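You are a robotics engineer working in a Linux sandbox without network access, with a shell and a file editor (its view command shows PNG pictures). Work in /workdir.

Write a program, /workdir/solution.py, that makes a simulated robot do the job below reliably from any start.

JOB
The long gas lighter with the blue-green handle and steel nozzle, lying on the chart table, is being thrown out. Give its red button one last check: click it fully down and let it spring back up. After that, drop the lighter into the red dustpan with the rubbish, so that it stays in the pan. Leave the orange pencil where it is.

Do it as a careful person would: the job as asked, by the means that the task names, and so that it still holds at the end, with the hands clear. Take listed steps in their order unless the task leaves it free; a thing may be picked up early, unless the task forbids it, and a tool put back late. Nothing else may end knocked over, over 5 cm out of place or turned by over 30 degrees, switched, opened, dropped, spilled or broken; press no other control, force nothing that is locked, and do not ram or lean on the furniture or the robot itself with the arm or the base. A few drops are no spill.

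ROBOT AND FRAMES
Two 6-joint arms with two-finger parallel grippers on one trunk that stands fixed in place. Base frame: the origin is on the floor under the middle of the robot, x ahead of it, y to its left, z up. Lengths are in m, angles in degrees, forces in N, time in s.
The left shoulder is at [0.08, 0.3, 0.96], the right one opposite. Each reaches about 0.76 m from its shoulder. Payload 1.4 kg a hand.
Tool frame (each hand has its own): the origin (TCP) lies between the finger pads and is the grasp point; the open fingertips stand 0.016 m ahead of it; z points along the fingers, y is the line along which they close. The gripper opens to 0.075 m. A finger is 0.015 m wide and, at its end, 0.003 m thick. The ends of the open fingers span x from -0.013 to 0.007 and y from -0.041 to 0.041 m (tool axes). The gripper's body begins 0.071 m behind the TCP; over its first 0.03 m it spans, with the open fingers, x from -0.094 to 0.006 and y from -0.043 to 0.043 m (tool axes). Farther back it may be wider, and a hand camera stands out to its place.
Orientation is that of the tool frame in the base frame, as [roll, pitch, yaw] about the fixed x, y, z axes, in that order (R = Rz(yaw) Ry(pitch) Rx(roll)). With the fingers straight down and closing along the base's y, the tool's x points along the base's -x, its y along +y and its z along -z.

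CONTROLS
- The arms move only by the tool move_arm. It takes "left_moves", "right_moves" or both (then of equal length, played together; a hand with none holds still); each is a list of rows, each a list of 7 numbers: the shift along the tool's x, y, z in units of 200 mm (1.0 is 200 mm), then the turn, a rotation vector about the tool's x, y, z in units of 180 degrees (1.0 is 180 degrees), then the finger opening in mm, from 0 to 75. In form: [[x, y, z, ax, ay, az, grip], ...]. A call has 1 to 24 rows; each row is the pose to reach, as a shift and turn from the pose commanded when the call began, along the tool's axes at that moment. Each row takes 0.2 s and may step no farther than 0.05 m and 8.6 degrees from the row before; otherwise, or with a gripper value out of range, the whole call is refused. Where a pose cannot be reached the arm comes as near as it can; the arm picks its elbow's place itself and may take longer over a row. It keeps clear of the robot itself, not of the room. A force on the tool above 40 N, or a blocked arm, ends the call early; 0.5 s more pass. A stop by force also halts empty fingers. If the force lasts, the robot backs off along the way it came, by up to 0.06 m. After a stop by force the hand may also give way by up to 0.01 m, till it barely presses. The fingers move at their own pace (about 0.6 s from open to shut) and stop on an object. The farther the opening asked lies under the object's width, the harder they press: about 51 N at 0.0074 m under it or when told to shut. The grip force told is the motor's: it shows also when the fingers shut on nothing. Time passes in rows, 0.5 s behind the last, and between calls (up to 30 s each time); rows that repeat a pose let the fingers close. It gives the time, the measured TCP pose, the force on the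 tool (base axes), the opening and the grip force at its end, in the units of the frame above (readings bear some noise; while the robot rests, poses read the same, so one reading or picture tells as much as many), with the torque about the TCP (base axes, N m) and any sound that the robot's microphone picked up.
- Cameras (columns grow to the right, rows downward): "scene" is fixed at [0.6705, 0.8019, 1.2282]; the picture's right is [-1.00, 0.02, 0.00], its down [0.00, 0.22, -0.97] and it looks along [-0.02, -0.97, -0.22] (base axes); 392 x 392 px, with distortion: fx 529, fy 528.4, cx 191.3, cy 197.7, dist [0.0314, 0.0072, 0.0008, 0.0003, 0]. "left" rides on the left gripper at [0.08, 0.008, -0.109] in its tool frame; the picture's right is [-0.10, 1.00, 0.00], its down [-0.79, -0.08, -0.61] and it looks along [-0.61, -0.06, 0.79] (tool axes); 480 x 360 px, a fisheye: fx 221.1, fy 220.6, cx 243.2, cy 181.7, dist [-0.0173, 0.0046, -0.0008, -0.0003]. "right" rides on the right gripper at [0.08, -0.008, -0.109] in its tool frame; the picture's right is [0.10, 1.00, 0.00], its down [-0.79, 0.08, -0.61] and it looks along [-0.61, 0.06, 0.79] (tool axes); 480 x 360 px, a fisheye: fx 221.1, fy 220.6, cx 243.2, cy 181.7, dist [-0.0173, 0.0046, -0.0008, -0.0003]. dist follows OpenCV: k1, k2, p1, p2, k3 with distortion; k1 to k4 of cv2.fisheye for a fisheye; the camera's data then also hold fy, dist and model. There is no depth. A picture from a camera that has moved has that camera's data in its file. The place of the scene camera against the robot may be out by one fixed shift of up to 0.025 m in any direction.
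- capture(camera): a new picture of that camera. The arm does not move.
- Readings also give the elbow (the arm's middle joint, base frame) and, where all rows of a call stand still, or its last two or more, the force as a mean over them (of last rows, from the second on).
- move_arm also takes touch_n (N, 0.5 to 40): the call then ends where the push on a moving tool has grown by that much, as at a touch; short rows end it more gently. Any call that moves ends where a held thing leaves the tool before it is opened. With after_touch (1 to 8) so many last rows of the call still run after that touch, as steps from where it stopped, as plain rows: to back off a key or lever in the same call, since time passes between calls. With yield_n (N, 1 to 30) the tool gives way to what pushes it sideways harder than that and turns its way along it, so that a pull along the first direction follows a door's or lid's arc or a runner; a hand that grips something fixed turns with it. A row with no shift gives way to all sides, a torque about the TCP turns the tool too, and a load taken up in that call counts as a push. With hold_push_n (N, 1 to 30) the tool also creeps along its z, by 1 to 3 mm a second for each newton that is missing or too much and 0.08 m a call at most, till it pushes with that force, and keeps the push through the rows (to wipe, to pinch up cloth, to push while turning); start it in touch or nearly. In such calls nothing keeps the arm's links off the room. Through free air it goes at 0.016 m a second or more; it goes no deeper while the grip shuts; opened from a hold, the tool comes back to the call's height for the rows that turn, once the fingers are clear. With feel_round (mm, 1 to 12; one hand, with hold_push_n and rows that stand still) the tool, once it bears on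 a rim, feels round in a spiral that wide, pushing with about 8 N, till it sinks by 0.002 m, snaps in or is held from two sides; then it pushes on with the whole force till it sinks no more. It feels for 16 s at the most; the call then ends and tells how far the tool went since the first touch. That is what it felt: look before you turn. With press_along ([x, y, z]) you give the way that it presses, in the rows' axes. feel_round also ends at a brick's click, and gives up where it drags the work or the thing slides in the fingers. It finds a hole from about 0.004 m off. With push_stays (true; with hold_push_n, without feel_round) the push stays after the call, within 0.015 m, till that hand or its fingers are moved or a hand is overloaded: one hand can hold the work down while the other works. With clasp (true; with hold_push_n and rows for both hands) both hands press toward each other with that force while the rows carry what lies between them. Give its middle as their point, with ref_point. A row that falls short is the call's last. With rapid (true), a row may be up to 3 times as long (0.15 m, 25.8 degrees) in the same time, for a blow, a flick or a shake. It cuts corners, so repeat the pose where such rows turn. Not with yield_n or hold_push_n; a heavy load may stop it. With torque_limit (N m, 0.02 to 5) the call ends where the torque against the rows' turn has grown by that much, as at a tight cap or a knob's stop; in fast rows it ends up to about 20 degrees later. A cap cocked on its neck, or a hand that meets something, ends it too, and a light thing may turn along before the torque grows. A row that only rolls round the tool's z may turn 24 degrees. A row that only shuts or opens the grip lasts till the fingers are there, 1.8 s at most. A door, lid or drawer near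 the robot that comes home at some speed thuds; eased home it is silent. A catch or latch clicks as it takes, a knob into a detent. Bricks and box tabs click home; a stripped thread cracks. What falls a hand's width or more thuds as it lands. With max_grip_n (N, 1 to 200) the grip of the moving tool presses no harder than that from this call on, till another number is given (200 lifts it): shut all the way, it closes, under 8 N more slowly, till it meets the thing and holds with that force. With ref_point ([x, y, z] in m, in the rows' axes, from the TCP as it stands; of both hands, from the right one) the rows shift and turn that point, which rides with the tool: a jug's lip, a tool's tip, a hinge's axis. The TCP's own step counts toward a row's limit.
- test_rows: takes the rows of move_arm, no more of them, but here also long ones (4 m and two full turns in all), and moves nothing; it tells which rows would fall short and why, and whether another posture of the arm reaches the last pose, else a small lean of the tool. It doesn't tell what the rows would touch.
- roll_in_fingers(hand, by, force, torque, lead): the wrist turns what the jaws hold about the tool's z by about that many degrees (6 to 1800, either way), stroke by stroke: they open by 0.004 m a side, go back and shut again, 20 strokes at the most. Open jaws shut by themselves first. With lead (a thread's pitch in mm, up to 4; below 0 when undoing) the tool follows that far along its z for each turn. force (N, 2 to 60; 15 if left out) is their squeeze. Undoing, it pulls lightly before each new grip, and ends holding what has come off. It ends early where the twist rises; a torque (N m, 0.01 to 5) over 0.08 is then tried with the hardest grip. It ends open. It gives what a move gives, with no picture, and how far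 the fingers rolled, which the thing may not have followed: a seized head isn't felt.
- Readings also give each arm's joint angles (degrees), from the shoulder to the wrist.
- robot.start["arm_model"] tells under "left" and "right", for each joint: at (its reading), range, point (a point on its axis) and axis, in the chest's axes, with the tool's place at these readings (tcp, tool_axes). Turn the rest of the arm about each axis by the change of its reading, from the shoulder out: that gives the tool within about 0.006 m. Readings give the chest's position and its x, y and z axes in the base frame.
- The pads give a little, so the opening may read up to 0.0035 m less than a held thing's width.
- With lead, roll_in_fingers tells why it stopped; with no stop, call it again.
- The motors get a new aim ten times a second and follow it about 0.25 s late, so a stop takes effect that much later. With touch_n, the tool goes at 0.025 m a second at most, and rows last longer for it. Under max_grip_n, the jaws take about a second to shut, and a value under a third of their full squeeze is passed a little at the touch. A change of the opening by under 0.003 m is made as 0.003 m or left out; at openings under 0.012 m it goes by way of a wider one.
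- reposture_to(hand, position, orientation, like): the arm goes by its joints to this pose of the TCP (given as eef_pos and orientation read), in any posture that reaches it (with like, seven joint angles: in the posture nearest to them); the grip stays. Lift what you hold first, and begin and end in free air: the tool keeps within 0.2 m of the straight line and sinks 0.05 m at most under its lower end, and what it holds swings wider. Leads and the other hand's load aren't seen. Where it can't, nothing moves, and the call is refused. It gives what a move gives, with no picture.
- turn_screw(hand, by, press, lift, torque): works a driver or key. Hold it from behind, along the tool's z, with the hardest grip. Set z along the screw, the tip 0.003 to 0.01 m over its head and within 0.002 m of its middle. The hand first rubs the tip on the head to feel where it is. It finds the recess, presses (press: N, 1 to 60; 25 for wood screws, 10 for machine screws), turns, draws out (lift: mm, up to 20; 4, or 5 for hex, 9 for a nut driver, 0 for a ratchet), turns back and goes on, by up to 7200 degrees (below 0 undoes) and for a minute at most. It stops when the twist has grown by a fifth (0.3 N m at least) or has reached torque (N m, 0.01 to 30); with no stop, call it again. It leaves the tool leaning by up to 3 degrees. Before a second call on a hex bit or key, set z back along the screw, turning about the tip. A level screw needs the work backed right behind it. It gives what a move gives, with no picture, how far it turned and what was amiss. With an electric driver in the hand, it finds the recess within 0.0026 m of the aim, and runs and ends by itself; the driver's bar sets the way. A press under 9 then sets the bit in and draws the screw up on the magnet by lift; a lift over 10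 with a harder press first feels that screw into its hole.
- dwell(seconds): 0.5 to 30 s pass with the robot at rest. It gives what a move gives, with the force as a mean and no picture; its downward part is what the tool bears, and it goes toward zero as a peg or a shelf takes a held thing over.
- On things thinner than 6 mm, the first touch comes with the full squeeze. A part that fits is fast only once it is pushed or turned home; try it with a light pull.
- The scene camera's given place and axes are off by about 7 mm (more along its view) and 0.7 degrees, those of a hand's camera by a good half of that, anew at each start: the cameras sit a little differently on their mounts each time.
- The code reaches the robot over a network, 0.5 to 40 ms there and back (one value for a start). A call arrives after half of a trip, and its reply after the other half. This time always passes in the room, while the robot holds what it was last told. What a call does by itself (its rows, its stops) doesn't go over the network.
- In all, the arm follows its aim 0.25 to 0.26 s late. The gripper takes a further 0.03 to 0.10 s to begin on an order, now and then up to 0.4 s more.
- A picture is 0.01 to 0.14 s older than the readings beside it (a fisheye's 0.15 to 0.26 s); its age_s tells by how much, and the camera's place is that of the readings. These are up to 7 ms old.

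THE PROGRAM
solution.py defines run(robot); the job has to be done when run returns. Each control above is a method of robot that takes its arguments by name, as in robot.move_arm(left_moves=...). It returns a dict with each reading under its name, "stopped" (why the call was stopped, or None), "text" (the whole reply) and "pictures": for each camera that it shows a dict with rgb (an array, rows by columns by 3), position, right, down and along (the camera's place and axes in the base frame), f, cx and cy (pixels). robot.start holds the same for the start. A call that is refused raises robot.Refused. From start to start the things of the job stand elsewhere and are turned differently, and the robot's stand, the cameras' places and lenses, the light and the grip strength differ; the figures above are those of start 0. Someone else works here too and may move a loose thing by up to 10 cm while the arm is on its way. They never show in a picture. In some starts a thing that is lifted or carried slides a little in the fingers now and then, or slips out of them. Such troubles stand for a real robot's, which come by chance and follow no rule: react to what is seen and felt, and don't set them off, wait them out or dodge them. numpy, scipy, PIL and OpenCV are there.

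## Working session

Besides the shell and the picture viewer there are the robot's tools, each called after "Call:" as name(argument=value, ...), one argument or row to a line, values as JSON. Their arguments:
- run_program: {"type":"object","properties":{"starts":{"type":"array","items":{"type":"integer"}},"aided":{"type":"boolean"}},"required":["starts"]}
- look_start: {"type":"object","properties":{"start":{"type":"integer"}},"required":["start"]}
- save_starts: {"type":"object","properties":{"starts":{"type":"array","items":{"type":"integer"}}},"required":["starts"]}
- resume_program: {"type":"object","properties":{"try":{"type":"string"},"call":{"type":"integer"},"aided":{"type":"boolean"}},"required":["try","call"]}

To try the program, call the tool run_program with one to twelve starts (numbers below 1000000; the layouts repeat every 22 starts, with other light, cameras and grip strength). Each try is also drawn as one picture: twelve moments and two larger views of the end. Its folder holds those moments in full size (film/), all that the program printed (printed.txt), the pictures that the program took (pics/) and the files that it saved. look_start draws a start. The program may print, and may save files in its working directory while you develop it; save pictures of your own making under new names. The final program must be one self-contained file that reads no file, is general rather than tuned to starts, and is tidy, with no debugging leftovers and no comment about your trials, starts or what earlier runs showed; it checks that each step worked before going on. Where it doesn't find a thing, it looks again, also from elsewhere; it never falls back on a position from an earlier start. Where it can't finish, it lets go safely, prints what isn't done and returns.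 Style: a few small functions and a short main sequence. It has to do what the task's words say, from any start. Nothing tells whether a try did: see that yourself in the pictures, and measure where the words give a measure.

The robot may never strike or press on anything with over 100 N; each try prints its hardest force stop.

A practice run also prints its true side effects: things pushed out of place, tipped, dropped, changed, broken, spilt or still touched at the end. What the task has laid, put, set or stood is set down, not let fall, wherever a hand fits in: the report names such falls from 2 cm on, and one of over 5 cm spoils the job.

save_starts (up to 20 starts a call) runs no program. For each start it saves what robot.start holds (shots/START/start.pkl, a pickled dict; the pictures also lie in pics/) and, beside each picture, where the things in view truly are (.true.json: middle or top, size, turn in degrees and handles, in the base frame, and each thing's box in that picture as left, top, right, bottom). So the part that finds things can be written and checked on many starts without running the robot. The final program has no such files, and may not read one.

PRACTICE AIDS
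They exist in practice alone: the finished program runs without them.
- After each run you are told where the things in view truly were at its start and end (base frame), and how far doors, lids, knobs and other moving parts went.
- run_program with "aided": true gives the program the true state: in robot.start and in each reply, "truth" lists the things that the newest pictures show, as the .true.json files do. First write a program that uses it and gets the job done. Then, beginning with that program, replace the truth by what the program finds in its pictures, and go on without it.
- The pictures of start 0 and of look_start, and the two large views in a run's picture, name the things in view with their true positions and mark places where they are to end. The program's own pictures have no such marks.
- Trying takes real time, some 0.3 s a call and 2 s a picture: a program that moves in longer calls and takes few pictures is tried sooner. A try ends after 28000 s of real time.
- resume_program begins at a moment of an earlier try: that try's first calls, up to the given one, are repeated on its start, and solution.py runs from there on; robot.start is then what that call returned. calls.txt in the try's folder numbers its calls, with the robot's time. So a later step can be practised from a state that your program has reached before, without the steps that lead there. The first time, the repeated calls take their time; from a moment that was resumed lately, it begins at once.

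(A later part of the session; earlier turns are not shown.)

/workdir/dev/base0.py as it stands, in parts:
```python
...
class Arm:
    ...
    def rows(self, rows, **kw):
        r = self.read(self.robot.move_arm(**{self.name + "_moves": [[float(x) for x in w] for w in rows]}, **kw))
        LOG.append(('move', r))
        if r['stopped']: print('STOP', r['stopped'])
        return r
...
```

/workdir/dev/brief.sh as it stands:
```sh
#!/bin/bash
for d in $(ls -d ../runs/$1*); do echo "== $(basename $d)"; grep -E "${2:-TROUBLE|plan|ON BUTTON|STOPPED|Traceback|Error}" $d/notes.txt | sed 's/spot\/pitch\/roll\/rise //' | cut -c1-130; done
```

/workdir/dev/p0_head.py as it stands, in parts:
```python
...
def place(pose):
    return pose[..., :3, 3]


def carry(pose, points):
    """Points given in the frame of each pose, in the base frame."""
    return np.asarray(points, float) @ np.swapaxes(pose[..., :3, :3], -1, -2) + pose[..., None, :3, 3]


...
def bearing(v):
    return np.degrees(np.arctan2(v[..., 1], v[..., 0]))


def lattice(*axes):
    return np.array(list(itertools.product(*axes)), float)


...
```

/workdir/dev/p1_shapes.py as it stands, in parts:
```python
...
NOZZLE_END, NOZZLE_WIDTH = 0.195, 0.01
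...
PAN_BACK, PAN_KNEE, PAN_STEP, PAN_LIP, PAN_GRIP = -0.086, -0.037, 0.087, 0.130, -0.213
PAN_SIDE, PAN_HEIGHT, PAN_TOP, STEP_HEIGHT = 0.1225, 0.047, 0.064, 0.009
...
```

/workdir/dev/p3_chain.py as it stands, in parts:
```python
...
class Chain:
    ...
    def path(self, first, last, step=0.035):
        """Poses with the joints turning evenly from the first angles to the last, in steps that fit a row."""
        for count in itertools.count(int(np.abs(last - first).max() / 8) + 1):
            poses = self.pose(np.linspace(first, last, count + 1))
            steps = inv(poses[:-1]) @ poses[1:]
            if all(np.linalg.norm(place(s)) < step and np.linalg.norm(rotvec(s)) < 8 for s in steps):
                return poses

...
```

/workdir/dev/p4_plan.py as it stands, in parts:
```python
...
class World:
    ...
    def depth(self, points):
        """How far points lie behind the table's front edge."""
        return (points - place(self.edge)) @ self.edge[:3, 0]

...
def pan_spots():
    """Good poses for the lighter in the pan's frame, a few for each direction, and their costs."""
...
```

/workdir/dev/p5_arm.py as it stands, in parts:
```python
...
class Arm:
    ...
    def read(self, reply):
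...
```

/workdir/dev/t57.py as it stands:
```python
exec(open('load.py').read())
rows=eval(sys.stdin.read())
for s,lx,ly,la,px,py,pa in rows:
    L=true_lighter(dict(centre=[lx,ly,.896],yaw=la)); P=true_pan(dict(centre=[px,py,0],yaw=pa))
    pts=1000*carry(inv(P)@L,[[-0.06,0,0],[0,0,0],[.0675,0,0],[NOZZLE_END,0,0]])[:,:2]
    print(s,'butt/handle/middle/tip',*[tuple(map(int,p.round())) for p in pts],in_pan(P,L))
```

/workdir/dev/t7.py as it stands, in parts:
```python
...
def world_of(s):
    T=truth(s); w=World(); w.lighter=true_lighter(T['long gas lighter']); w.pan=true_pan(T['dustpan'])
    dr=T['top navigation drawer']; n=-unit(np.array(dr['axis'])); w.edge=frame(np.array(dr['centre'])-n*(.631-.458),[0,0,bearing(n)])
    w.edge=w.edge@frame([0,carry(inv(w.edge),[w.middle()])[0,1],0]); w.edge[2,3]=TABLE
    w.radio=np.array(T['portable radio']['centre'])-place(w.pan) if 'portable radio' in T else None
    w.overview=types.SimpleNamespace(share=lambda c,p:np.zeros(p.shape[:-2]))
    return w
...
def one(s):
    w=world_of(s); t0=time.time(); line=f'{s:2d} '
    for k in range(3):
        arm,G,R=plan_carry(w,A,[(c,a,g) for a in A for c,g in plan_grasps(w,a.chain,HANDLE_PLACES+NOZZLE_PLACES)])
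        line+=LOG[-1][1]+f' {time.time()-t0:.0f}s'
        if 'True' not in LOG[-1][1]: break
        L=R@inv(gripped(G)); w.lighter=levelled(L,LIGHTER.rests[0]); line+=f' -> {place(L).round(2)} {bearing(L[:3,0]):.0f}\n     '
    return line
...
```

Call:
run_program(
  starts=[396,397,398,399,400,401,402,403,404,405,406],
)

```text
start 396: the program ran to its end; ended at 91 s after 76 calls; force stops 0; side effects: none; picture: runs/031_start396/film.png
truly, at the start (base frame, m): lighter button middle [0.492, 0.131, 0.909], slid to -0.0 (shut 0.0, open 0.003); long gas lighter middle [0.497, 0.099, 0.892], turned -83.0 degrees; dustpan middle [0.743, 0.034, 0.912], turned 171.0 degrees; pilot book door latch middle [0.455, -0.158, 0.84], turned to 0.0 degrees (shut 0.0, open 90.0); chart pencil middle [0.7, 0.319, 0.884], turned -90.0 degrees; portable radio middle [0.7, -0.3, 1.015], turned -90.0 degrees; top navigation drawer middle [0.631, 0.11, 0.724], slid to 0.0 (shut 0.0, open 0.336); pilot book door middle [0.471, -0.239, 0.476], turned to 0.0 degrees (shut 0.0, open 105.0); harbour chart middle [0.65, 0.64, 0.88], its own corners [[0.489, 0.842, 0.88], [0.511, 0.422, 0.88], [0.811, 0.438, 0.881], [0.789, 0.858, 0.88]], 100% lying open; top chart drawer middle [0.628, 0.63, 0.743], slid to 0.0 (shut 0.0, open 0.336)
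truly, at the end (base frame, m): lighter button middle [0.702, 0.055, 0.913], slid to -0.0 (shut 0.0, open 0.003); long gas lighter middle [0.677, 0.034, 0.896], turned -140.0 degrees; dustpan middle [0.743, 0.034, 0.912], turned 171.0 degrees; pilot book door latch middle [0.455, -0.158, 0.84], turned to 0.0 degrees (shut 0.0, open 90.0); portable radio middle [0.7, -0.3, 1.015], turned -90.0 degrees
truly, parts that move: lighter button slides from 0 (shut) to 3 (open) mm: -0 at the start, -0 to 3 on the way, -0 at the end; pilot book door latch turns from 0 (shut) to 90 (open) degrees: 0 at the start, 0 to 0 on the way, 0 at the end; top navigation drawer slides from 0 (shut) to 336 (open) mm: 0 at the start, 0 to 0 on the way, 0 at the end; pilot book door turns from 0 (shut) to 105 (open) degrees: 0 at the start, 0 to 0 on the way, 0 at the end; top chart drawer slides from 0 (shut) to 336 (open) mm: 0 at the start, 0 to 0 on the way, 0 at the end; plotter clear button slides from 0 (shut) to 3 (open) mm: -0 at the start, -0 to -0 on the way, -0 at the end; plotter mark button slides from 0 (shut) to 3 (open) mm: -0 at the start, -0 to -0 on the way, -0 at the end; plotter power button slides from 0 (shut) to 3 (open) mm: -0 at the start, -0 to -0 on the way, -0 at the end
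cpu 8

start 397: the program ran to its end; ended at 77 s after 63 calls; force stops 0; side effects: none; picture: runs/031_start397/film.png
truly, at the start (base frame, m): lighter button middle [0.436, 0.175, 0.909], slid to -0.0 (shut 0.0, open 0.003); long gas lighter middle [0.436, 0.142, 0.892], turned -90.0 degrees; dustpan middle [0.691, -0.036, 0.912], turned 162.0 degrees; pilot book door latch middle [0.405, -0.158, 0.84], turned to 0.0 degrees (shut 0.0, open 90.0); chart pencil middle [0.616, 0.28, 0.884], turned -90.0 degrees; portable radio middle [0.65, -0.3, 1.015], turned -90.0 degrees; top navigation drawer middle [0.581, 0.11, 0.724], slid to 0.0 (shut 0.0, open 0.336); pilot book door middle [0.421, -0.239, 0.476], turned to 0.0 degrees (shut 0.0, open 105.0)
truly, at the end (base frame, m): lighter button middle [0.659, -0.017, 0.913], slid to -0.0 (shut 0.0, open 0.003); long gas lighter middle [0.631, -0.034, 0.896], turned -148.0 degrees; dustpan middle [0.691, -0.036, 0.912], turned 162.0 degrees; pilot book door latch middle [0.405, -0.158, 0.84], turned to 0.0 degrees (shut 0.0, open 90.0); portable radio middle [0.65, -0.3, 1.015], turned -90.0 degrees; chart pencil middle [0.616, 0.28, 0.884], turned -90.0 degrees
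truly, parts that move: lighter button slides from 0 (shut) to 3 (open) mm: -0 at the start, -0 to 3 on the way, -0 at the end; pilot book door latch turns from 0 (shut) to 90 (open) degrees: 0 at the start, 0 to 0 on the way, 0 at the end; top navigation drawer slides from 0 (shut) to 336 (open) mm: 0 at the start, 0 to 0 on the way, 0 at the end; pilot book door turns from 0 (shut) to 105 (open) degrees: 0 at the start, 0 to 0 on the way, 0 at the end; plotter power button slides from 0 (shut) to 3 (open) mm: -0 at the start, -0 to -0 on the way, -0 at the end; plotter mark button slides from 0 (shut) to 3 (open) mm: -0 at the start, -0 to -0 on the way, -0 at the end; plotter clear button slides from 0 (shut) to 3 (open) mm: -0 at the start, -0 to -0 on the way, -0 at the end; third navigation drawer slides from 0 (shut) to 336 (open) mm: 0 at the start, 0 to 0 on the way, 0 at the end
cpu 8

start 398: the program ran to its end; ended at 94 s after 59 calls; force stops 0; side effects: none; picture: runs/031_start398/film.png
truly, at the start (base frame, m): lighter button middle [0.465, 0.147, 0.909], slid to -0.0 (shut 0.0, open 0.003); long gas lighter middle [0.46, 0.179, 0.892], turned 99.0 degrees; dustpan middle [0.71, -0.128, 0.912], turned 88.0 degrees; pilot book door latch middle [0.405, -0.208, 0.84], turned to 0.0 degrees (shut 0.0, open 90.0); portable radio middle [0.65, -0.35, 1.015], turned -90.0 degrees; top navigation drawer middle [0.581, 0.06, 0.724], slid to 0.0 (shut 0.0, open 0.336); chart pencil middle [0.71, 0.23, 0.884], turned -90.0 degrees; harbour chart middle [0.6, 0.59, 0.88], its own corners [[0.439, 0.792, 0.88], [0.461, 0.372, 0.88], [0.761, 0.388, 0.881], [0.739, 0.808, 0.88]], 100% lying open; top chart drawer middle [0.578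, 0.58, 0.743], slid to 0.0 (shut 0.0, open 0.336); pilot book door middle [0.421, -0.289, 0.476], turned to 0.0 degrees (shut 0.0, open 105.0)
truly, at the end (base frame, m): lighter button middle [0.693, -0.068, 0.913], slid to -0.0 (shut 0.0, open 0.003); long gas lighter middle [0.719, -0.048, 0.896], turned 37.0 degrees; dustpan middle [0.71, -0.128, 0.912], turned 88.0 degrees; pilot book door latch middle [0.405, -0.208, 0.84], turned to 0.0 degrees (shut 0.0, open 90.0); portable radio middle [0.65, -0.35, 1.015], turned -90.0 degrees; harbour chart middle [0.6, 0.59, 0.88], its own corners [[0.439, 0.792, 0.88], [0.461, 0.372, 0.88], [0.761, 0.388, 0.881], [0.739, 0.808, 0.88]], 100% lying open
truly, parts that move: lighter button slides from 0 (shut) to 3 (open) mm: -0 at the start, -0 to 3 on the way, -0 at the end; pilot book door latch turns from 0 (shut) to 90 (open) degrees: 0 at the start, 0 to 0 on the way, 0 at the end; top navigation drawer slides from 0 (shut) to 336 (open) mm: 0 at the start, 0 to 0 on the way, 0 at the end; top chart drawer slides from 0 (shut) to 336 (open) mm: 0 at the start, 0 to 0 on the way, 0 at the end; pilot book door turns from 0 (shut) to 105 (open) degrees: 0 at the start, 0 to 0 on the way, 0 at the end; plotter mark button slides from 0 (shut) to 3 (open) mm: -0 at the start, -0 to -0 on the way, -0 at the end; plotter power button slides from 0 (shut) to 3 (open) mm: -0 at the start, -0 to -0 on the way, -0 at the end; plotter clear button slides from 0 (shut) to 3 (open) mm: -0 at the start, -0 to -0 on the way, -0 at the end
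cpu 20

start 399: the program ran to its end; ended at 110 s after 81 calls; force stops 0; side effects: none; picture: runs/031_start399/film.png
truly, at the start (base frame, m): lighter button middle [0.598, -0.224, 0.909], slid to -0.0 (shut 0.0, open 0.003); long gas lighter middle [0.611, -0.253, 0.892], turned -66.0 degrees; dustpan middle [0.566, -0.569, 0.912], turned -135.0 degrees; pilot book door latch middle [0.21, -0.434, 0.84], turned to 0.0 degrees (shut 0.0, open 90.0); top navigation drawer middle [0.524, -0.368, 0.724], slid to 0.0 (shut 0.0, open 0.336); third navigation drawer middle [0.524, -0.368, 0.543], slid to 0.0 (shut 0.0, open 0.336)
truly, at the end (base frame, m): lighter button middle [0.517, -0.599, 0.913], slid to -0.0 (shut 0.0, open 0.003); long gas lighter middle [0.517, -0.632, 0.896], turned -89.0 degrees; dustpan middle [0.566, -0.569, 0.912], turned -135.0 degrees; pilot book door latch middle [0.21, -0.434, 0.84], turned to 0.0 degrees (shut 0.0, open 90.0); portable radio middle [0.283, -0.707, 1.015], turned -135.0 degrees; echo sounder switch middle [0.46, -0.721, 1.199], turned to -24.0 degrees (shut -24.0, open 24.0); plotter clear button middle [0.66, -0.532, 1.15], slid to -0.0 (shut 0.0, open 0.003); anchor watch knob middle [0.58, -0.606, 1.28], turned to 0.0 degrees (shut 0.0, open 150.0); plotter mark button middle [0.713, -0.479, 1.15], slid to -0.0 (shut 0.0, open 0.003); shoal depth knob middle [0.384, -0.802, 1.195], turned to 0.0 degrees (shut 0.0, open 150.0)
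truly, parts that move: lighter button slides from 0 (shut) to 3 (open) mm: -0 at the start, -0 to 3 on the way, -0 at the end; pilot book door latch turns from 0 (shut) to 90 (open) degrees: 0 at the start, 0 to 0 on the way, 0 at the end; top navigation drawer slides from 0 (shut) to 336 (open) mm: 0 at the start, 0 to 0 on the way, 0 at the end; third navigation drawer slides from 0 (shut) to 336 (open) mm: 0 at the start, 0 to 0 on the way, 0 at the end; plotter clear button slides from 0 (shut) to 3 (open) mm: -0 at the start, -0 to -0 on the way, -0 at the end; plotter mark button slides from 0 (shut) to 3 (open) mm: -0 at the start, -0 to -0 on the way, -0 at the end; anchor watch knob turns from 0 (shut) to 150 (open) degrees: 0 at the start, 0 to 0 on the way, 0 at the end; echo sounder switch turns from -24 (shut) to 24 (open) degrees: -24 at the start, -24 to -24 on the way, -24 at the end
cpu 10

start 400: the program ran to its end; ended at 190 s after 145 calls; force stops 0; side effects: none; picture: runs/031_start400/film.png
truly, at the start (base frame, m): lighter button middle [0.57, 0.207, 0.909], slid to -0.0 (shut 0.0, open 0.003); long gas lighter middle [0.564, 0.239, 0.892], turned 101.0 degrees; dustpan middle [0.657, -0.092, 0.912], turned -90.0 degrees; pilot book door latch middle [0.455, -0.208, 0.84], turned to 0.0 degrees (shut 0.0, open 90.0); portable radio middle [0.7, -0.35, 1.015], turned -90.0 degrees; chart pencil middle [0.7, 0.19, 0.884], turned -90.0 degrees; top navigation drawer middle [0.631, 0.06, 0.724], slid to 0.0 (shut 0.0, open 0.336); harbour chart middle [0.65, 0.59, 0.88], its own corners [[0.489, 0.792, 0.88], [0.511, 0.372, 0.88], [0.811, 0.388, 0.881], [0.789, 0.808, 0.88]], 100% lying open; top chart drawer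 middle [0.628, 0.58, 0.743], slid to 0.0 (shut 0.0, open 0.336); pilot book door middle [0.471, -0.289, 0.476], turned to 0.0 degrees (shut 0.0, open 105.0)
truly, at the end (base frame, m): lighter button middle [0.639, -0.152, 0.913], slid to -0.0 (shut 0.0, open 0.003); long gas lighter middle [0.663, -0.174, 0.896], turned -42.0 degrees; dustpan middle [0.657, -0.092, 0.912], turned -90.0 degrees; pilot book door latch middle [0.455, -0.208, 0.84], turned to 0.0 degrees (shut 0.0, open 90.0); portable radio middle [0.7, -0.35, 1.015], turned -90.0 degrees
truly, parts that move: lighter button slides from 0 (shut) to 3 (open) mm: -0 at the start, -0 to 3 on the way, -0 at the end; pilot book door latch turns from 0 (shut) to 90 (open) degrees: 0 at the start, 0 to 0 on the way, 0 at the end; top navigation drawer slides from 0 (shut) to 336 (open) mm: 0 at the start, 0 to 0 on the way, 0 at the end; top chart drawer slides from 0 (shut) to 336 (open) mm: 0 at the start, 0 to 0 on the way, 0 at the end; pilot book door turns from 0 (shut) to 105 (open) degrees: 0 at the start, 0 to 0 on the way, 0 at the end; plotter power button slides from 0 (shut) to 3 (open) mm: -0 at the start, -0 to -0 on the way, -0 at the end; plotter mark button slides from 0 (shut) to 3 (open) mm: -0 at the start, -0 to -0 on the way, -0 at the end; plotter clear button slides from 0 (shut) to 3 (open) mm: -0 at the start, -0 to -0 on the way, -0 at the end
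cpu 38

start 401: the program ran to its end; ended at 128 s after 74 calls; force stops 0; side effects: none; picture: runs/031_start401/film.png
truly, at the start (base frame, m): long gas lighter middle [0.343, 0.589, 0.892], turned -123.0 degrees; dustpan middle [0.576, 0.488, 0.912], turned 62.0 degrees; top navigation drawer middle [0.404, 0.488, 0.724], slid to 0.0 (shut 0.0, open 0.336); harbour chart middle [0.042, 0.877, 0.88], its own corners [[-0.214, 0.906, 0.88], [0.098, 0.625, 0.88], [0.299, 0.848, 0.881], [-0.013, 1.129, 0.88]], 100% lying open; chart pencil middle [0.446, 0.771, 0.884], turned -45.0 degrees; plotter power button middle [0.462, 0.73, 1.15], slid to -0.0 (shut 0.0, open 0.003); plotter mark button middle [0.515, 0.677, 1.15], slid to -0.0 (shut 0.0, open 0.003)
truly, at the end (base frame, m): lighter button middle [0.59, 0.561, 0.914], slid to -0.0 (shut 0.0, open 0.003); long gas lighter middle [0.606, 0.533, 0.896], turned -60.0 degrees; dustpan middle [0.576, 0.489, 0.912], turned 62.0 degrees; plotter clear button middle [0.568, 0.624, 1.15], slid to -0.0 (shut 0.0, open 0.003); plotter mark button middle [0.515, 0.677, 1.15], slid to -0.0 (shut 0.0, open 0.003); plotter power button middle [0.462, 0.73, 1.15], slid to -0.0 (shut 0.0, open 0.003); anchor watch knob middle [0.641, 0.545, 1.28], turned to 0.0 degrees (shut 0.0, open 150.0); top navigation drawer middle [0.404, 0.488, 0.724], slid to 0.0 (shut 0.0, open 0.336)
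truly, parts that move: top navigation drawer slides from 0 (shut) to 336 (open) mm: 0 at the start, 0 to 0 on the way, 0 at the end; plotter power button slides from 0 (shut) to 3 (open) mm: -0 at the start, -0 to -0 on the way, -0 at the end; plotter mark button slides from 0 (shut) to 3 (open) mm: -0 at the start, -0 to -0 on the way, -0 at the end; plotter clear button slides from 0 (shut) to 3 (open) mm: -0 at the start, -0 to -0 on the way, -0 at the end; print button slides from 0 (shut) to 3 (open) mm: -0 at the start, -0 to -0 on the way, -0 at the end; anchor watch knob turns from 0 (shut) to 150 (open) degrees: 0 at the start, 0 to 0 on the way, 0 at the end; echo sounder switch turns from -24 (shut) to 24 (open) degrees: -24 at the start, -24 to -24 on the way, -24 at the end; pilot book door latch turns from 0 (shut) to 90 (open) degrees: 0 at the start, 0 to 0 on the way, 0 at the end
cpu 36

start 402: the program ran to its end; ended at 101 s after 75 calls; force stops 0; side effects: none; picture: runs/031_start402/film.png
truly, at the start (base frame, m): lighter button middle [0.446, 0.097, 0.909], slid to -0.0 (shut 0.0, open 0.003); long gas lighter middle [0.444, 0.065, 0.892], turned -93.0 degrees; dustpan middle [0.705, -0.064, 0.912], turned -94.0 degrees; pilot book door latch middle [0.405, -0.208, 0.84], turned to 0.0 degrees (shut 0.0, open 90.0); portable radio middle [0.65, -0.35, 1.015], turned -90.0 degrees; top navigation drawer middle [0.581, 0.06, 0.724], slid to 0.0 (shut 0.0, open 0.336); chart pencil middle [0.706, 0.23, 0.884], turned -90.0 degrees; harbour chart middle [0.6, 0.59, 0.88], its own corners [[0.439, 0.792, 0.88], [0.461, 0.372, 0.88], [0.761, 0.388, 0.881], [0.739, 0.808, 0.88]], 100% lying open; top chart drawer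 middle [0.578, 0.58, 0.743], slid to 0.0 (shut 0.0, open 0.336); pilot book door middle [0.421, -0.289, 0.476], turned to 0.0 degrees (shut 0.0, open 105.0)
truly, at the end (base frame, m): lighter button middle [0.705, -0.134, 0.913], slid to -0.0 (shut 0.0, open 0.003); long gas lighter middle [0.682, -0.156, 0.896], turned -137.0 degrees; dustpan middle [0.705, -0.064, 0.912], turned -94.0 degrees; pilot book door latch middle [0.405, -0.208, 0.84], turned to 0.0 degrees (shut 0.0, open 90.0); portable radio middle [0.65, -0.35, 1.015], turned -90.0 degrees
truly, parts that move: lighter button slides from 0 (shut) to 3 (open) mm: -0 at the start, -0 to 3 on the way, -0 at the end; pilot book door latch turns from 0 (shut) to 90 (open) degrees: 0 at the start, 0 to 0 on the way, 0 at the end; top navigation drawer slides from 0 (shut) to 336 (open) mm: 0 at the start, 0 to 0 on the way, 0 at the end; top chart drawer slides from 0 (shut) to 336 (open) mm: 0 at the start, 0 to 0 on the way, 0 at the end; pilot book door turns from 0 (shut) to 105 (open) degrees: 0 at the start, 0 to 0 on the way, 0 at the end; plotter mark button slides from 0 (shut) to 3 (open) mm: -0 at the start, -0 to -0 on the way, -0 at the end; plotter power button slides from 0 (shut) to 3 (open) mm: -0 at the start, -0 to -0 on the way, -0 at the end; plotter clear button slides from 0 (shut) to 3 (open) mm: -0 at the start, -0 to -0 on the way, -0 at the end
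cpu 10

start 403: the program ran to its end; ended at 88 s after 63 calls; force stops 0; side effects: none; picture: runs/031_start403/film.png
truly, at the start (base frame, m): lighter button middle [0.405, -0.006, 0.909], slid to -0.0 (shut 0.0, open 0.003); long gas lighter middle [0.397, -0.037, 0.892], turned -105.0 degrees; dustpan middle [0.649, -0.102, 0.912], turned -90.0 degrees; pilot book door latch middle [0.355, -0.258, 0.84], turned to 0.0 degrees (shut 0.0, open 90.0); portable radio middle [0.6, -0.4, 1.015], turned -90.0 degrees; harbour chart middle [0.55, 0.54, 0.88], its own corners [[0.389, 0.742, 0.88], [0.411, 0.322, 0.88], [0.711, 0.338, 0.881], [0.689, 0.758, 0.88]], 100% lying open; top chart drawer middle [0.528, 0.53, 0.743], slid to 0.0 (shut 0.0, open 0.336); top navigation drawer middle [0.531, 0.01, 0.724], slid to 0.0 (shut 0.0, open 0.336); chart pencil middle [0.692, 0.18, 0.884], turned -90.0 degrees; pilot book door middle [0.371, -0.339, 0.476], turned to 0.0 degrees (shut 0.0, open 105.0); fourth chart drawer middle [0.528, 0.53, 0.597], slid to -0.0 (shut 0.0, open 0.336)
truly, at the end (base frame, m): lighter button middle [0.663, -0.161, 0.913], slid to -0.0 (shut 0.0, open 0.003); long gas lighter middle [0.638, -0.182, 0.896], turned -139.0 degrees; dustpan middle [0.649, -0.102, 0.912], turned -90.0 degrees; pilot book door latch middle [0.355, -0.258, 0.84], turned to 0.0 degrees (shut 0.0, open 90.0); portable radio middle [0.6, -0.4, 1.015], turned -90.0 degrees; harbour chart middle [0.55, 0.54, 0.88], its own corners [[0.389, 0.742, 0.88], [0.411, 0.322, 0.88], [0.711, 0.338, 0.881], [0.689, 0.758, 0.88]], 100% lying open
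truly, parts that move: lighter button slides from 0 (shut) to 3 (open) mm: -0 at the start, -0 to 3 on the way, -0 at the end; pilot book door latch turns from 0 (shut) to 90 (open) degrees: 0 at the start, 0 to 0 on the way, 0 at the end; top chart drawer slides from 0 (shut) to 336 (open) mm: 0 at the start, 0 to 0 on the way, 0 at the end; top navigation drawer slides from 0 (shut) to 336 (open) mm: 0 at the start, 0 to 0 on the way, 0 at the end; pilot book door turns from 0 (shut) to 105 (open) degrees: 0 at the start, 0 to 0 on the way, 0 at the end; fourth chart drawer slides from 0 (shut) to 336 (open) mm: -0 at the start, -0 to -0 on the way, -0 at the end; plotter mark button slides from 0 (shut) to 3 (open) mm: -0 at the start, -0 to -0 on the way, -0 at the end; plotter power button slides from 0 (shut) to 3 (open) mm: -0 at the start, -0 to -0 on the way, -0 at the end
cpu 12

start 404: the program ran to its end; ended at 504 s after 244 calls; force stops 0; side effects: none; picture: runs/031_start404/film.png
truly, at the start (base frame, m): long gas lighter middle [0.544, 0.278, 0.892], turned 169.0 degrees; dustpan middle [0.676, -0.059, 0.912], turned -31.0 degrees; pilot book door latch middle [0.455, -0.208, 0.84], turned to 0.0 degrees (shut 0.0, open 90.0); portable radio middle [0.7, -0.35, 1.015], turned -90.0 degrees; top navigation drawer middle [0.631, 0.06, 0.724], slid to 0.0 (shut 0.0, open 0.336); harbour chart middle [0.65, 0.59, 0.88], its own corners [[0.489, 0.792, 0.88], [0.511, 0.372, 0.88], [0.811, 0.388, 0.881], [0.789, 0.808, 0.88]], 100% lying open; top chart drawer middle [0.628, 0.58, 0.743], slid to 0.0 (shut 0.0, open 0.336); chart pencil middle [0.799, 0.23, 0.884], turned -90.0 degrees; pilot book door middle [0.471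, -0.289, 0.476], turned to 0.0 degrees (shut 0.0, open 105.0)
truly, at the end (base frame, m): long gas lighter middle [0.762, -0.104, 0.896], turned -76.0 degrees; dustpan middle [0.67, -0.055, 0.912], turned -32.0 degrees; pilot book door latch middle [0.455, -0.208, 0.84], turned to 0.0 degrees (shut 0.0, open 90.0); portable radio middle [0.7, -0.35, 1.015], turned -90.0 degrees
truly, parts that move: pilot book door latch turns from 0 (shut) to 90 (open) degrees: 0 at the start, 0 to 0 on the way, 0 at the end; top navigation drawer slides from 0 (shut) to 336 (open) mm: 0 at the start, 0 to 0 on the way, 0 at the end; top chart drawer slides from 0 (shut) to 336 (open) mm: 0 at the start, 0 to 0 on the way, 0 at the end; pilot book door turns from 0 (shut) to 105 (open) degrees: 0 at the start, 0 to 0 on the way, 0 at the end; plotter power button slides from 0 (shut) to 3 (open) mm: -0 at the start, -0 to -0 on the way, -0 at the end; lighter button slides from 0 (shut) to 3 (open) mm: -0 at the start, -0 to 3 on the way, -0 at the end; plotter mark button slides from 0 (shut) to 3 (open) mm: -0 at the start, -0 to -0 on the way, -0 at the end; plotter clear button slides from 0 (shut) to 3 (open) mm: -0 at the start, -0 to -0 on the way, -0 at the end
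cpu 211

start 405: the program ran to its end; ended at 86 s after 67 calls; force stops 0; side effects: none; picture: runs/031_start405/film.png
truly, at the start (base frame, m): lighter button middle [0.504, 0.138, 0.909], slid to -0.0 (shut 0.0, open 0.003); long gas lighter middle [0.499, 0.17, 0.892], turned 99.0 degrees; dustpan middle [0.699, -0.187, 0.912], turned -173.0 degrees; pilot book door latch middle [0.405, -0.258, 0.84], turned to 0.0 degrees (shut 0.0, open 90.0); portable radio middle [0.65, -0.4, 1.015], turned -90.0 degrees; harbour chart middle [0.6, 0.54, 0.88], its own corners [[0.439, 0.742, 0.88], [0.461, 0.322, 0.88], [0.761, 0.338, 0.881], [0.739, 0.758, 0.88]], 100% lying open; top chart drawer middle [0.578, 0.53, 0.743], slid to 0.0 (shut 0.0, open 0.336); chart pencil middle [0.65, 0.115, 0.884], turned -90.0 degrees; pilot book door middle [0.421, -0.339, 0.476], turned to 0.0 degrees (shut 0.0, open 105.0); top navigation drawer middle [0.581, 0.01, 0.724], slid to 0.0 (shut 0.0, open 0.336)
truly, at the end (base frame, m): lighter button middle [0.642, -0.2, 0.927], slid to -0.0 (shut 0.0, open 0.003); long gas lighter middle [0.659, -0.17, 0.915], turned 60.0 degrees; dustpan middle [0.699, -0.187, 0.912], turned -173.0 degrees; pilot book door latch middle [0.405, -0.258, 0.84], turned to 0.0 degrees (shut 0.0, open 90.0); portable radio middle [0.65, -0.4, 1.015], turned -90.0 degrees; harbour chart middle [0.6, 0.54, 0.88], its own corners [[0.439, 0.742, 0.88], [0.461, 0.322, 0.88], [0.761, 0.338, 0.881], [0.739, 0.758, 0.88]], 100% lying open
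truly, parts that move: lighter button slides from 0 (shut) to 3 (open) mm: -0 at the start, -0 to 3 on the way, -0 at the end; pilot book door latch turns from 0 (shut) to 90 (open) degrees: 0 at the start, 0 to 0 on the way, 0 at the end; top chart drawer slides from 0 (shut) to 336 (open) mm: 0 at the start, 0 to 0 on the way, 0 at the end; pilot book door turns from 0 (shut) to 105 (open) degrees: 0 at the start, 0 to 0 on the way, 0 at the end; top navigation drawer slides from 0 (shut) to 336 (open) mm: 0 at the start, 0 to 0 on the way, 0 at the end; plotter mark button slides from 0 (shut) to 3 (open) mm: -0 at the start, -0 to -0 on the way, -0 at the end; plotter power button slides from 0 (shut) to 3 (open) mm: -0 at the start, -0 to -0 on the way, -0 at the end; plotter clear button slides from 0 (shut) to 3 (open) mm: -0 at the start, -0 to -0 on the way, -0 at the end
cpu 8

start 406: the program ran to its end; ended at 82 s after 63 calls; force stops 0; side effects: none; picture: runs/031_start406/film.png
truly, at the start (base frame, m): lighter button middle [0.602, 0.284, 0.909], slid to -0.0 (shut 0.0, open 0.003); long gas lighter middle [0.575, 0.267, 0.892], turned -148.0 degrees; dustpan middle [0.644, -0.04, 0.912], turned 90.0 degrees; pilot book door latch middle [0.405, -0.158, 0.84], turned to 0.0 degrees (shut 0.0, open 90.0); portable radio middle [0.65, -0.3, 1.015], turned -90.0 degrees; top navigation drawer middle [0.581, 0.11, 0.724], slid to 0.0 (shut 0.0, open 0.336); pilot book door middle [0.421, -0.239, 0.476], turned to 0.0 degrees (shut 0.0, open 105.0); harbour chart middle [0.6, 0.64, 0.88], its own corners [[0.439, 0.842, 0.88], [0.461, 0.422, 0.88], [0.761, 0.438, 0.881], [0.739, 0.858, 0.88]], 100% lying open; top chart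 drawer middle [0.578, 0.63, 0.743], slid to 0.0 (shut 0.0, open 0.336)
truly, at the end (base frame, m): lighter button middle [0.63, 0.006, 0.913], slid to -0.0 (shut 0.0, open 0.003); long gas lighter middle [0.652, 0.03, 0.896], turned 48.0 degrees; dustpan middle [0.644, -0.04, 0.912], turned 90.0 degrees; pilot book door latch middle [0.405, -0.158, 0.84], turned to 0.0 degrees (shut 0.0, open 90.0); portable radio middle [0.65, -0.3, 1.015], turned -90.0 degrees
truly, parts that move: lighter button slides from 0 (shut) to 3 (open) mm: -0 at the start, -0 to 3 on the way, -0 at the end; pilot book door latch turns from 0 (shut) to 90 (open) degrees: 0 at the start, 0 to 0 on the way, 0 at the end; top navigation drawer slides from 0 (shut) to 336 (open) mm: 0 at the start, 0 to 0 on the way, 0 at the end; pilot book door turns from 0 (shut) to 105 (open) degrees: 0 at the start, 0 to 0 on the way, 0 at the end; top chart drawer slides from 0 (shut) to 336 (open) mm: 0 at the start, 0 to 0 on the way, 0 at the end; plotter mark button slides from 0 (shut) to 3 (open) mm: -0 at the start, -0 to -0 on the way, -0 at the end; plotter clear button slides from 0 (shut) to 3 (open) mm: -0 at the start, -0 to -0 on the way, -0 at the end; plotter power button slides from 0 (shut) to 3 (open) mm: -0 at the start, -0 to -0 on the way, -0 at the end
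cpu 6
```

```bash
cd /workdir/dev; ./brief.sh 031 'TROUBLE|STOPPED|Traceback|Error' ; ./brief.sh 031_start404 'TROUBLE|CARRY|STOPPED|in pan' | cut -c1-120; tail -22 ../runs/031_start405/notes.txt | cut -c1-150;  echo "[(401,.606,.533,-60,.576,.489,62),(402,.682,-.156,-137,.705,-.064,-94),(404,.762,-.104,-76,.67,-.055,-32),(405,.659,-.17,60,.699,-.187,-173)]" | python t57.py
```

```text
== 031_start396
TROUBLE the lighter has moved
== 031_start397
== 031_start398
== 031_start399
== 031_start400
STOPPED stopped in row 3 (right hand): the held thing left the tool; the commanded pose is now the measured one
TROUBLE the right arm was stopped (stopped in row 3 (right hand): the held thing left the tool; the commanded pose is now the meas
== 031_start401
== 031_start402
TROUBLE the lighter has moved
== 031_start403
== 031_start404
STOPPED stopped in row 2 (left hand): the held thing left the tool; the commanded pose is now the measured one
TROUBLE the left arm was stopped (stopped in row 2 (left hand): the held thing left the tool; the commanded pose is now the measur
== 031_start405
== 031_start406
== 031_start404
in pan [-248.7 -335.6 -454.3] [251.9 218.9 173.8]
in pan [-250.8 -337.6 -456.1] [249.6 216.2 170.6]
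in pan [-246.5 -333.9 -453.4] [252.3 220.7 177.6]
in pan [-239.2 -327.8 -448.9] [240.9 212.8 174.4]
in pan [-248.3 -335.  -453.6] [250.3 216.9 171.3]
in pan [-245.8 -332.2 -450.2] [247.1 212.9 166. ]
in pan [-248.6 -335.9 -455.2] [248.9 217.  173.4]
CARRY plan left True 19.70 0.93 (18.70 0.00 10.00 2.00) tilts 27.00 28.66 x 8.18 roll 0.00
CARRY plan left True 18.64 0 (18.50 0.00 10.00 3.00) tilts 26.58 28.27 x 8.24 roll -0.00
in pan [-348.9 -298.1 -228.8] [240.2 162.3  55.9]
in pan [-348.1 -296.9 -226.9] [240.3 162.9  57.1]
in pan [-344.3 -298.3 -235.4] [230.6 149.8  39.5]
CARRY plan left True 19.55 0.35 (19.20 0.00 0.00 0.00) tilts 9.00 9.00 x 3.90 roll 0.00
CARRY plan left True 19.65 0 (19.70 0.00 0.00 0.00) tilts 8.85 8.85 x 4.09 roll -0.00
STOPPED stopped in row 2 (left hand): the held thing left the tool; the commanded pose is now the measured one
TROUBLE the left arm was stopped (stopped in row 2 (left hand): the held thing left the tool; the commanded pose is now 
in pan [-321.1 -334.  -351.5] [246.6 154.5  28.7]
in pan [-318.1 -332.1 -351.3] [250.6 158.7  33.2]
CARRY plan left True 20.64 0.44 (20.10 0.00 10.00 2.00) tilts 11.38 13.42 x 6.10 roll -7.00
CARRY plan left True 20.36 0 (20.30 0.00 -10.00 3.00) tilts 8.52 13.11 x 7.71 roll -0.00
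in pan [-272.1 -277.1 -283.9] [ 87.1 179.9 306.8]
in pan [-272.  -275.  -279.1] [ 87.3 179.8 306.1]
in pan [-256.2 -259.9 -264.9] [ 81.8 174.8 301.7]
CARRY plan right False 17.05 6.56 (2.10 -10.00 0.00 17.00) tilts 38.28 46.00 x -34.11 roll -14.00
CARRY plan left True 22.97 0.41 (22.50 0.00 0.00 0.00) tilts 7.00 0.00 x 5.00 roll 7.00
CARRY plan left True 22.22 0 (22.10 0.00 10.00 3.00) tilts 0.17 10.00 x 5.69 roll -0.00
in pan [-335.7 -286.1 -218.3] [240.8 162.2  54.8]
in pan [-334.6 -285.  -217.3] [240.  161.4  54.1]
in pan [-350.7 -304.3 -240.9] [228.2 147.6  37.6]
CARRY plan left False 21.25 2.86 (2.30 -30.00 40.00 37.00) tilts 36.00 75.95 x 30.89 roll 0.00
CARRY plan left False 24.49 0 (6.20 -30.00 50.00 48.00) tilts 33.53 79.17 x 30.32 roll -0.00
in pan [-30.6  16.8  81.4] [ 93.4  28.2 -60.8]
in pan [-24.6  17.9  76. ] [ 97.8  32.7 -56.2]
in pan [ 26.   97.6 195.3] [ 67.5   8.4 -72.3]
in pan [  2.2  75.8 176.2] [ 81.4  24.8 -52.5]
in pan [  4.3  75.3 172.3] [ 83.2  23.3 -58.5]
in pan [  3.6  71.5 164.3] [ 70.3   6.8 -80. ]
tip 0.04 [11.1 -2.5 35.2] want [ 9.5 -0.1 -0.8]
settle 0 [-0.1  0.9 -5. ] slack 14 [5.8 4.9 2.1]
settle 1 [-1.9 -0.3 -2.9] slack 14 [12.3  9.1  1.9]
settle 2 [-0.4 -3.  -5.1] slack 14 [ 0.6  0.7 -1.4]
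track 0.92 1.00 0.84 [-2.4 -0.4 -1.4] [ 0.1 -0.6 -0.1]
tip 0.01 [9.3 0.6 7.7] want [ 9.5 -0.1 -0.8]
settle 0 [ 0.1  0.4 -0.6] slack 15 [-10.7  -7.7  -0.5]
before grip [ 1.2  3.  11.7] [ 0.9  3.1 12.3] [-10.7  -7.7  -0.5]
held 0.85 0.57 0.68 [0.1 0.5 1.9] [ 0.3  1.2 -0.2]
hold 27.30 [ 1.   0.  10.2] [  0.  -37.4   0. ]
CARRY plan right False 4.71 0 spot/pitch/roll/rise (4.00 0.00 -10.00 7.00) tilts 37.40 38.53 x 0.96 roll -0.00
travel right 21 0.58 [  3.1  46.9  30.2  65.4  25.9 -53.7]
held 0.85 0.57 0.63 [-0.1  0.3  0.3] [ 0.  -0.1  0.1]
hold 27.30 [1.1 0.  9.9] [  0.  -37.3   0. ]
in pan [ 64.7  10.  -64.6] [  65.2  -10.  -112.7]
pan 0.89 0.68 [23.3  0.   6. ] [0.3 3.7 0.9]
settle 0 [-0.7  1.3  0.2] slack 38 [0.3 0.6 1.2]
settle 0 [ 6.7  4.2 16.5] slack 38 [-1.3  0.1  2.9]
in pan [ 66.8  12.1 -62.5] [  64.6  -10.5 -113.2]
find teal (0.76 1.00 0.26 1.11 (1.17 2.30 0 1.00) [ 633.  -225.5  892. ] 60.58)
in pan [ 50.1  -5.5 -81.4] [  59.6  -15.  -116.8]
travel right 3 0.30 [-20.6 -14.3  72.9  89.4   0.   -0. ]
401 butt/handle/middle/tip (79, 102) (47, 51) (11, -6) (-56, -114) True
402 butt/handle/middle/tip (-41, 70) (3, 30) (52, -17) (145, -103) True
404 butt/handle/middle/tip (-29, 96) (14, 54) (62, 7) (154, -81) True
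405 butt/handle/middle/tip (73, 80) (37, 32) (-4, -22) (-81, -124) True
```

View /workdir/runs/031_start405/film.png

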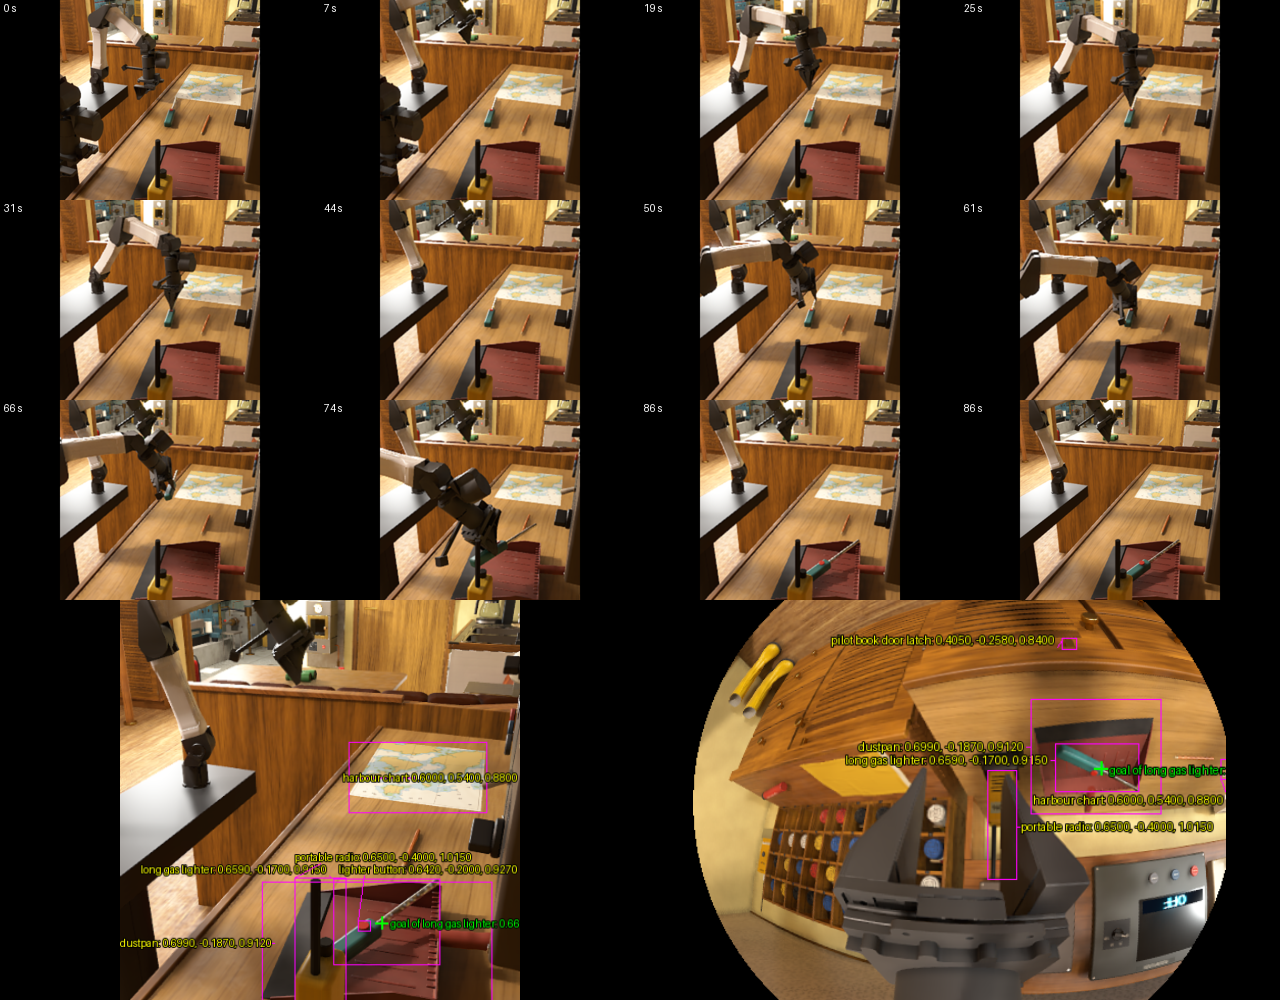

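```bash
cd /workdir/dev; cat p9_debug.py; python - <<'E'
import glob,re
out=[]
for d in sorted(glob.glob('/workdir/runs/0[23]*')):
    try: L=open(d+'/notes.txt').read().split('\n')
    except: continue
    for i,l in enumerate(L):
        if l.startswith('pan '):
            S=[]
            for m in L[i+1:]:
                if m.startswith('settle'): S.append(m)
                elif S: break
            if S: out.append((float(S[-1].split('[')[1].split(']')[0].split()[2]),d[-12:]))
print(len(out)); print(sorted(out)[-16:]); print([o[0] for o in sorted(out)][::6])
E
grep -n "room\|^find" ../runs/031_start404/notes.txt | cut -c1-120 | head -60 | awk 'NR%2==0' | head -24
```

```text
_run = run
def run(robot):
    import pickle, traceback, time
    globals()['ROBOT'] = robot
    t0 = time.process_time()
    try:
        _run(robot)
    except Exception:
        note(traceback.format_exc()); print(traceback.format_exc()[-600:])
    pickle.dump(LOG, open('log.pkl', 'wb'))
    open('notes.txt', 'w').write('\n'.join(e[1] for e in LOG if e[0] == 'note') + '\n')
    print('cpu', round(time.process_time() - t0))
49
[(1.7, '024_start212'), (1.8, '026_start316'), (1.8, '026_start316'), (2.1, '021_start150'), (2.4, '024_start214'), (4.4, '031_start396'), (5.2, '031_start397'), (5.3, '020_start126'), (5.5, '020_start124'), (5.5, '020_start124'), (6.0, '024_start219'), (7.9, '023_start159'), (9.8, '031_start400'), (9.8, '031_start400'), (10.6, '021_start162'), (16.5, '031_start405')]
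[-4.6, -4.0, -3.0, -2.3, 0.0, 0.5, 2.1, 5.5, 16.5]
2:find teal (0.97 1.00 1.00 1.52 (1.34 0.30 0 0.50) [627.3 266.  892. ] 168.83)
6:find teal (0.99 1.00 1.00 1.59 (1.50 0.20 0 1.00) [610.4 257.1 892. ] 170.74)
9:find red None
11:room 0.63 500.00 4.00 radio 2.00 [ 804.3 -320.6  880. ]
14:find teal (0.94 1.00 1.00 1.51 (1.46 1.00 0 1.00) [597.2 262.3 892. ] 170.91)
19:find red None
23:find red (0.97 1.00 0.94 1.27 (0.62 1.20 0 1.00) [723.8 -81.9 880. ] -29.08)
26:room 0.62 465.00 4.00 radio 2.00 [ 752.3 -364.6  880. ]
30:find teal (0.71 0.67 0.16 0.76 (0.89 0.30 1 0.60) [607.1 280.7 894. ] 169.62)
35:find red (0.92 0.88 0.65 1.04 (0.57 1.60 0 0.90) [706.1 -79.2 880. ] -30.08)
38:room 0.45 450.00 4.00 radio 2.00 [ 705.  -333.7  880. ]
42:find teal (0.96 1.00 1.00 1.43 (1.12 0.60 0 0.80) [594.5 273.2 892. ] 173.48)
46:find red (0.77 1.00 0.65 1.01 (0.49 0.30 0 1.00) [726.  -74.6 880. ] -32.31)
51:find red None
70:find red None
95:find red (0.94 0.84 0.62 1.01 (0.51 1.30 0 1.00) [713.1 -84.8 880. ] -29.89)
98:room 0.61 455.00 4.00 radio 2.00 [ 732.2 -364.7  880. ]
102:find teal (0.98 1.00 1.00 1.56 (1.48 0.60 0 0.70) [543.2 269.  892. ] -88.75)
119:find teal (0.93 1.00 1.00 1.51 (1.52 1.20 0 1.00) [544.8 270.9 892. ] -128.13)
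124:find red None
128:find red (0.96 1.00 0.94 1.25 (0.59 1.20 0 1.00) [724.4 -82.  880. ] -29.06)
131:room 0.59 465.00 4.00 radio 2.00 [ 752.5 -368.1  880. ]
135:find teal (0.98 0.97 1.00 1.54 (1.52 0.80 0 0.20) [559.1 273.7 892. ] -127.43)
159:find teal (0.95 1.00 1.00 1.55 (1.52 0.20 0 1.00) [544.6 137.1 892. ] 62.28)
```

```bash
cd /workdir/dev; grep -h "CARRY\|in pan" ../runs/031_start401/notes.txt | tail -6 | cut -c1-120; cat > t59.py <<'E'
exec(open('load.py').read())
def table():
    P,C=pan_spots.__wrapped__(); Y=bearing(P[:,:3,0]).round()
    for y in range(18,180,6):
        k=np.flatnonzero(Y==y)
        if len(k): k=k[C[k].argmin()]; q=1000*carry(P[k],[[-.06,0,0],[NOZZLE_END,0,0]])[:,:2]; yield y,f'{C[k]:4.1f} butt {q[0].round()} tip {q[1].round()}'
a=dict(table())
def misplacement(poses):
    butt, neck, tip, middle = np.moveaxis(carry(poses, lattice([-0.052, 0.052, NOZZLE_END, 0.068], [0], [0])), -2, 0)
    cost = (np.hypot(middle[..., 0], middle[..., 1]) / 0.05) ** 2
    for point, radius in ((butt, 0.016), (neck, 0.016), (tip, 0.005)):
        room = np.minimum(PAN_SIDE - 0.003 - np.abs(point[..., 1]), point[..., 0] - PAN_BACK - 0.012) - radius
        front = (PAN_LIP if point is tip else PAN_STEP - radius) - point[..., 0]
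        wanted = np.interp(point[..., 0], [PAN_KNEE, PAN_LIP], [0.026, 0.015]) if point is tip else np.interp(point[..., 0], [PAN_KNEE, PAN_LIP], [0.018, 0.004])
        cost = cost + (np.minimum(room - wanted, 0) / 0.009) ** 2 + (np.minimum(front - 0.005, 0) / 0.018) ** 2
    return cost
b=dict(table())
for y in a: print(y,a[y].ljust(46),b.get(y))
E
python t59.py
```

```text
in pan [  29.2  -63.4 -189.9] [247.2 255.4 266.6]
CARRY plan left False 11.03 1.56 spot/pitch/roll/rise (6.40 0.00 40.00 16.00) tilts 18.00 43.23 x 37.16 roll 0.00
CARRY plan left False 9.51 0 spot/pitch/roll/rise (6.40 0.00 40.00 17.00) tilts 17.50 43.06 x 38.10 roll -0.00
in pan [ 46.5   0.  -63.5] [  80.5   -0.  -110. ]
in pan [ 46.4  -0.4 -64.3] [  81.6    1.3 -108.5]
in pan [ 57.8  10.  -55.3] [  69.7  -10.1 -119. ]
18 13.5 butt [-62. -40.] tip [181.  39.]          13.5 butt [-62. -40.] tip [181.  39.]
24 10.6 butt [-57. -52.] tip [176.  52.]          10.6 butt [-57. -52.] tip [176.  52.]
30  7.2 butt [-61. -64.] tip [160.  63.]           7.2 butt [-61. -64.] tip [160.  63.]
36  4.0 butt [-54. -75.] tip [153.  75.]           4.0 butt [-54. -75.] tip [153.  75.]
42  2.0 butt [-55. -86.] tip [134.  85.]           2.0 butt [-55. -86.] tip [134.  85.]
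48  0.8 butt [-46. -95.] tip [125.  94.]           0.8 butt [-46. -95.] tip [125.  94.]
54  2.3 butt [ -55. -104.] tip [ 95. 103.]         2.2 butt [ -55. -104.] tip [ 95. 103.]
60  6.5 butt [ -54. -111.] tip [ 74. 110.]         5.8 butt [  -4. -111.] tip [124. 110.]
66 11.9 butt [ -52. -117.] tip [ 52. 116.]        10.3 butt [   8. -117.] tip [112. 116.]
72 17.4 butt [ -40. -122.] tip [ 39. 121.]        15.0 butt [  20. -122.] tip [ 99. 121.]
108 17.4 butt [  40. -122.] tip [-39. 121.]        16.3 butt [  80. -132.] tip [  1. 111.]
114 11.9 butt [  52. -117.] tip [-52. 116.]        11.6 butt [  82. -127.] tip [-22. 106.]
120  6.4 butt [  64. -111.] tip [-63. 110.]         6.4 butt [  74. -121.] tip [-53. 100.]
126  4.0 butt [ 85. -94.] tip [-65. 113.]           4.5 butt [  95. -104.] tip [-55. 103.]
132  6.2 butt [106. -85.] tip [-65. 104.]           8.2 butt [116. -95.] tip [-55.  94.]
138 11.3 butt [125. -86.] tip [-64.  85.]          14.6 butt [135. -86.] tip [-54.  85.]
144 17.7 butt [134. -75.] tip [-73.  75.]          None
```

```bash
cd /workdir/dev; cat > t60.py <<'E'
exec(open('t7.py').read().split("def one(s)")[0])
import re
W={s:world_of(s) for s in range(22)}; rows=[]
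for d in sorted(glob.glob('/workdir/runs/0[23]*')):
    if not os.path.exists(d+'/notes.txt'): continue
    w=W[int(d.split('start')[1])%22]; pan=None
    for l in open(d+'/notes.txt'):
        if l.startswith('find red'):
            pan=None if 'None' in l else (float(l.split('(')[1].split()[3]),np.array([float(x) for x in l.split('[')[1].split(']')[0].split()])/1000)
        if l.startswith('room'):
            _,n,dep,b=l.split()[:4]; n,dep,b=float(n),float(dep)/1000,float(b); N=np.array([np.cos(np.radians(b)),np.sin(np.radians(b)),0])
            P=place(w.pan); q=P-w.edge[:3,0]*w.depth(P)
            rows.append((n,pan[0] if pan else 0,1000*(dep-q@N),b-bearing(w.edge[:3,0]),1000*((pan[1]@N-dep)-w.depth(P)) if pan else np.nan))
R=np.array(rows); print(len(R))
for name,m in(('long+pan>1',(R[:,0]>.3)&(R[:,1]>1)),('long+weak pan',(R[:,0]>.3)&(R[:,1]<=1)&(R[:,1]>0)),('long no pan',(R[:,0]>.3)&(R[:,1]==0)),('mid',(R[:,0]<=.3)&(R[:,0]>.2)),('short',(R[:,0]<=.2)&(R[:,0]>.08))):
    if m.any(): print(name,m.sum(),'abs',np.percentile(R[m,2],[0,5,50,95,100]).round(),'turn',np.percentile(R[m,3],[0,5,50,95,100]).round(),'rel',np.nanpercentile(R[m,4],[0,5,50,95,100]).round())
E
python t60.py 2>&1 | grep -v Warn
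```

```text
  return _nanquantile_unchecked(
210
long+pan>1 116 abs [-37.  -8.   9.  28.  39.] turn [-8. -2.  1.  4.  6.] rel [-19. -14.  -5.   8.  20.]
long+weak pan 24 abs [ 2.  4. 18. 29. 34.] turn [-2. -2.  4.  6.  8.] rel [-62. -49.  -8.   0.   2.]
long no pan 35 abs [-4. -1. 12. 33. 49.] turn [-1. -1.  3.  4.  4.] rel [nan nan nan nan nan]
mid 8 abs [16. 16. 16. 20. 21.] turn [-1. -1. -1.  1.  1.] rel [-24. -19.  -6.  -2.  -0.]
short 9 abs [ 11.  13.  28. 211. 222.] turn [-1. -1.  1. 55. 55.] rel [-226. -219.  -23.   -3.    1.]
```

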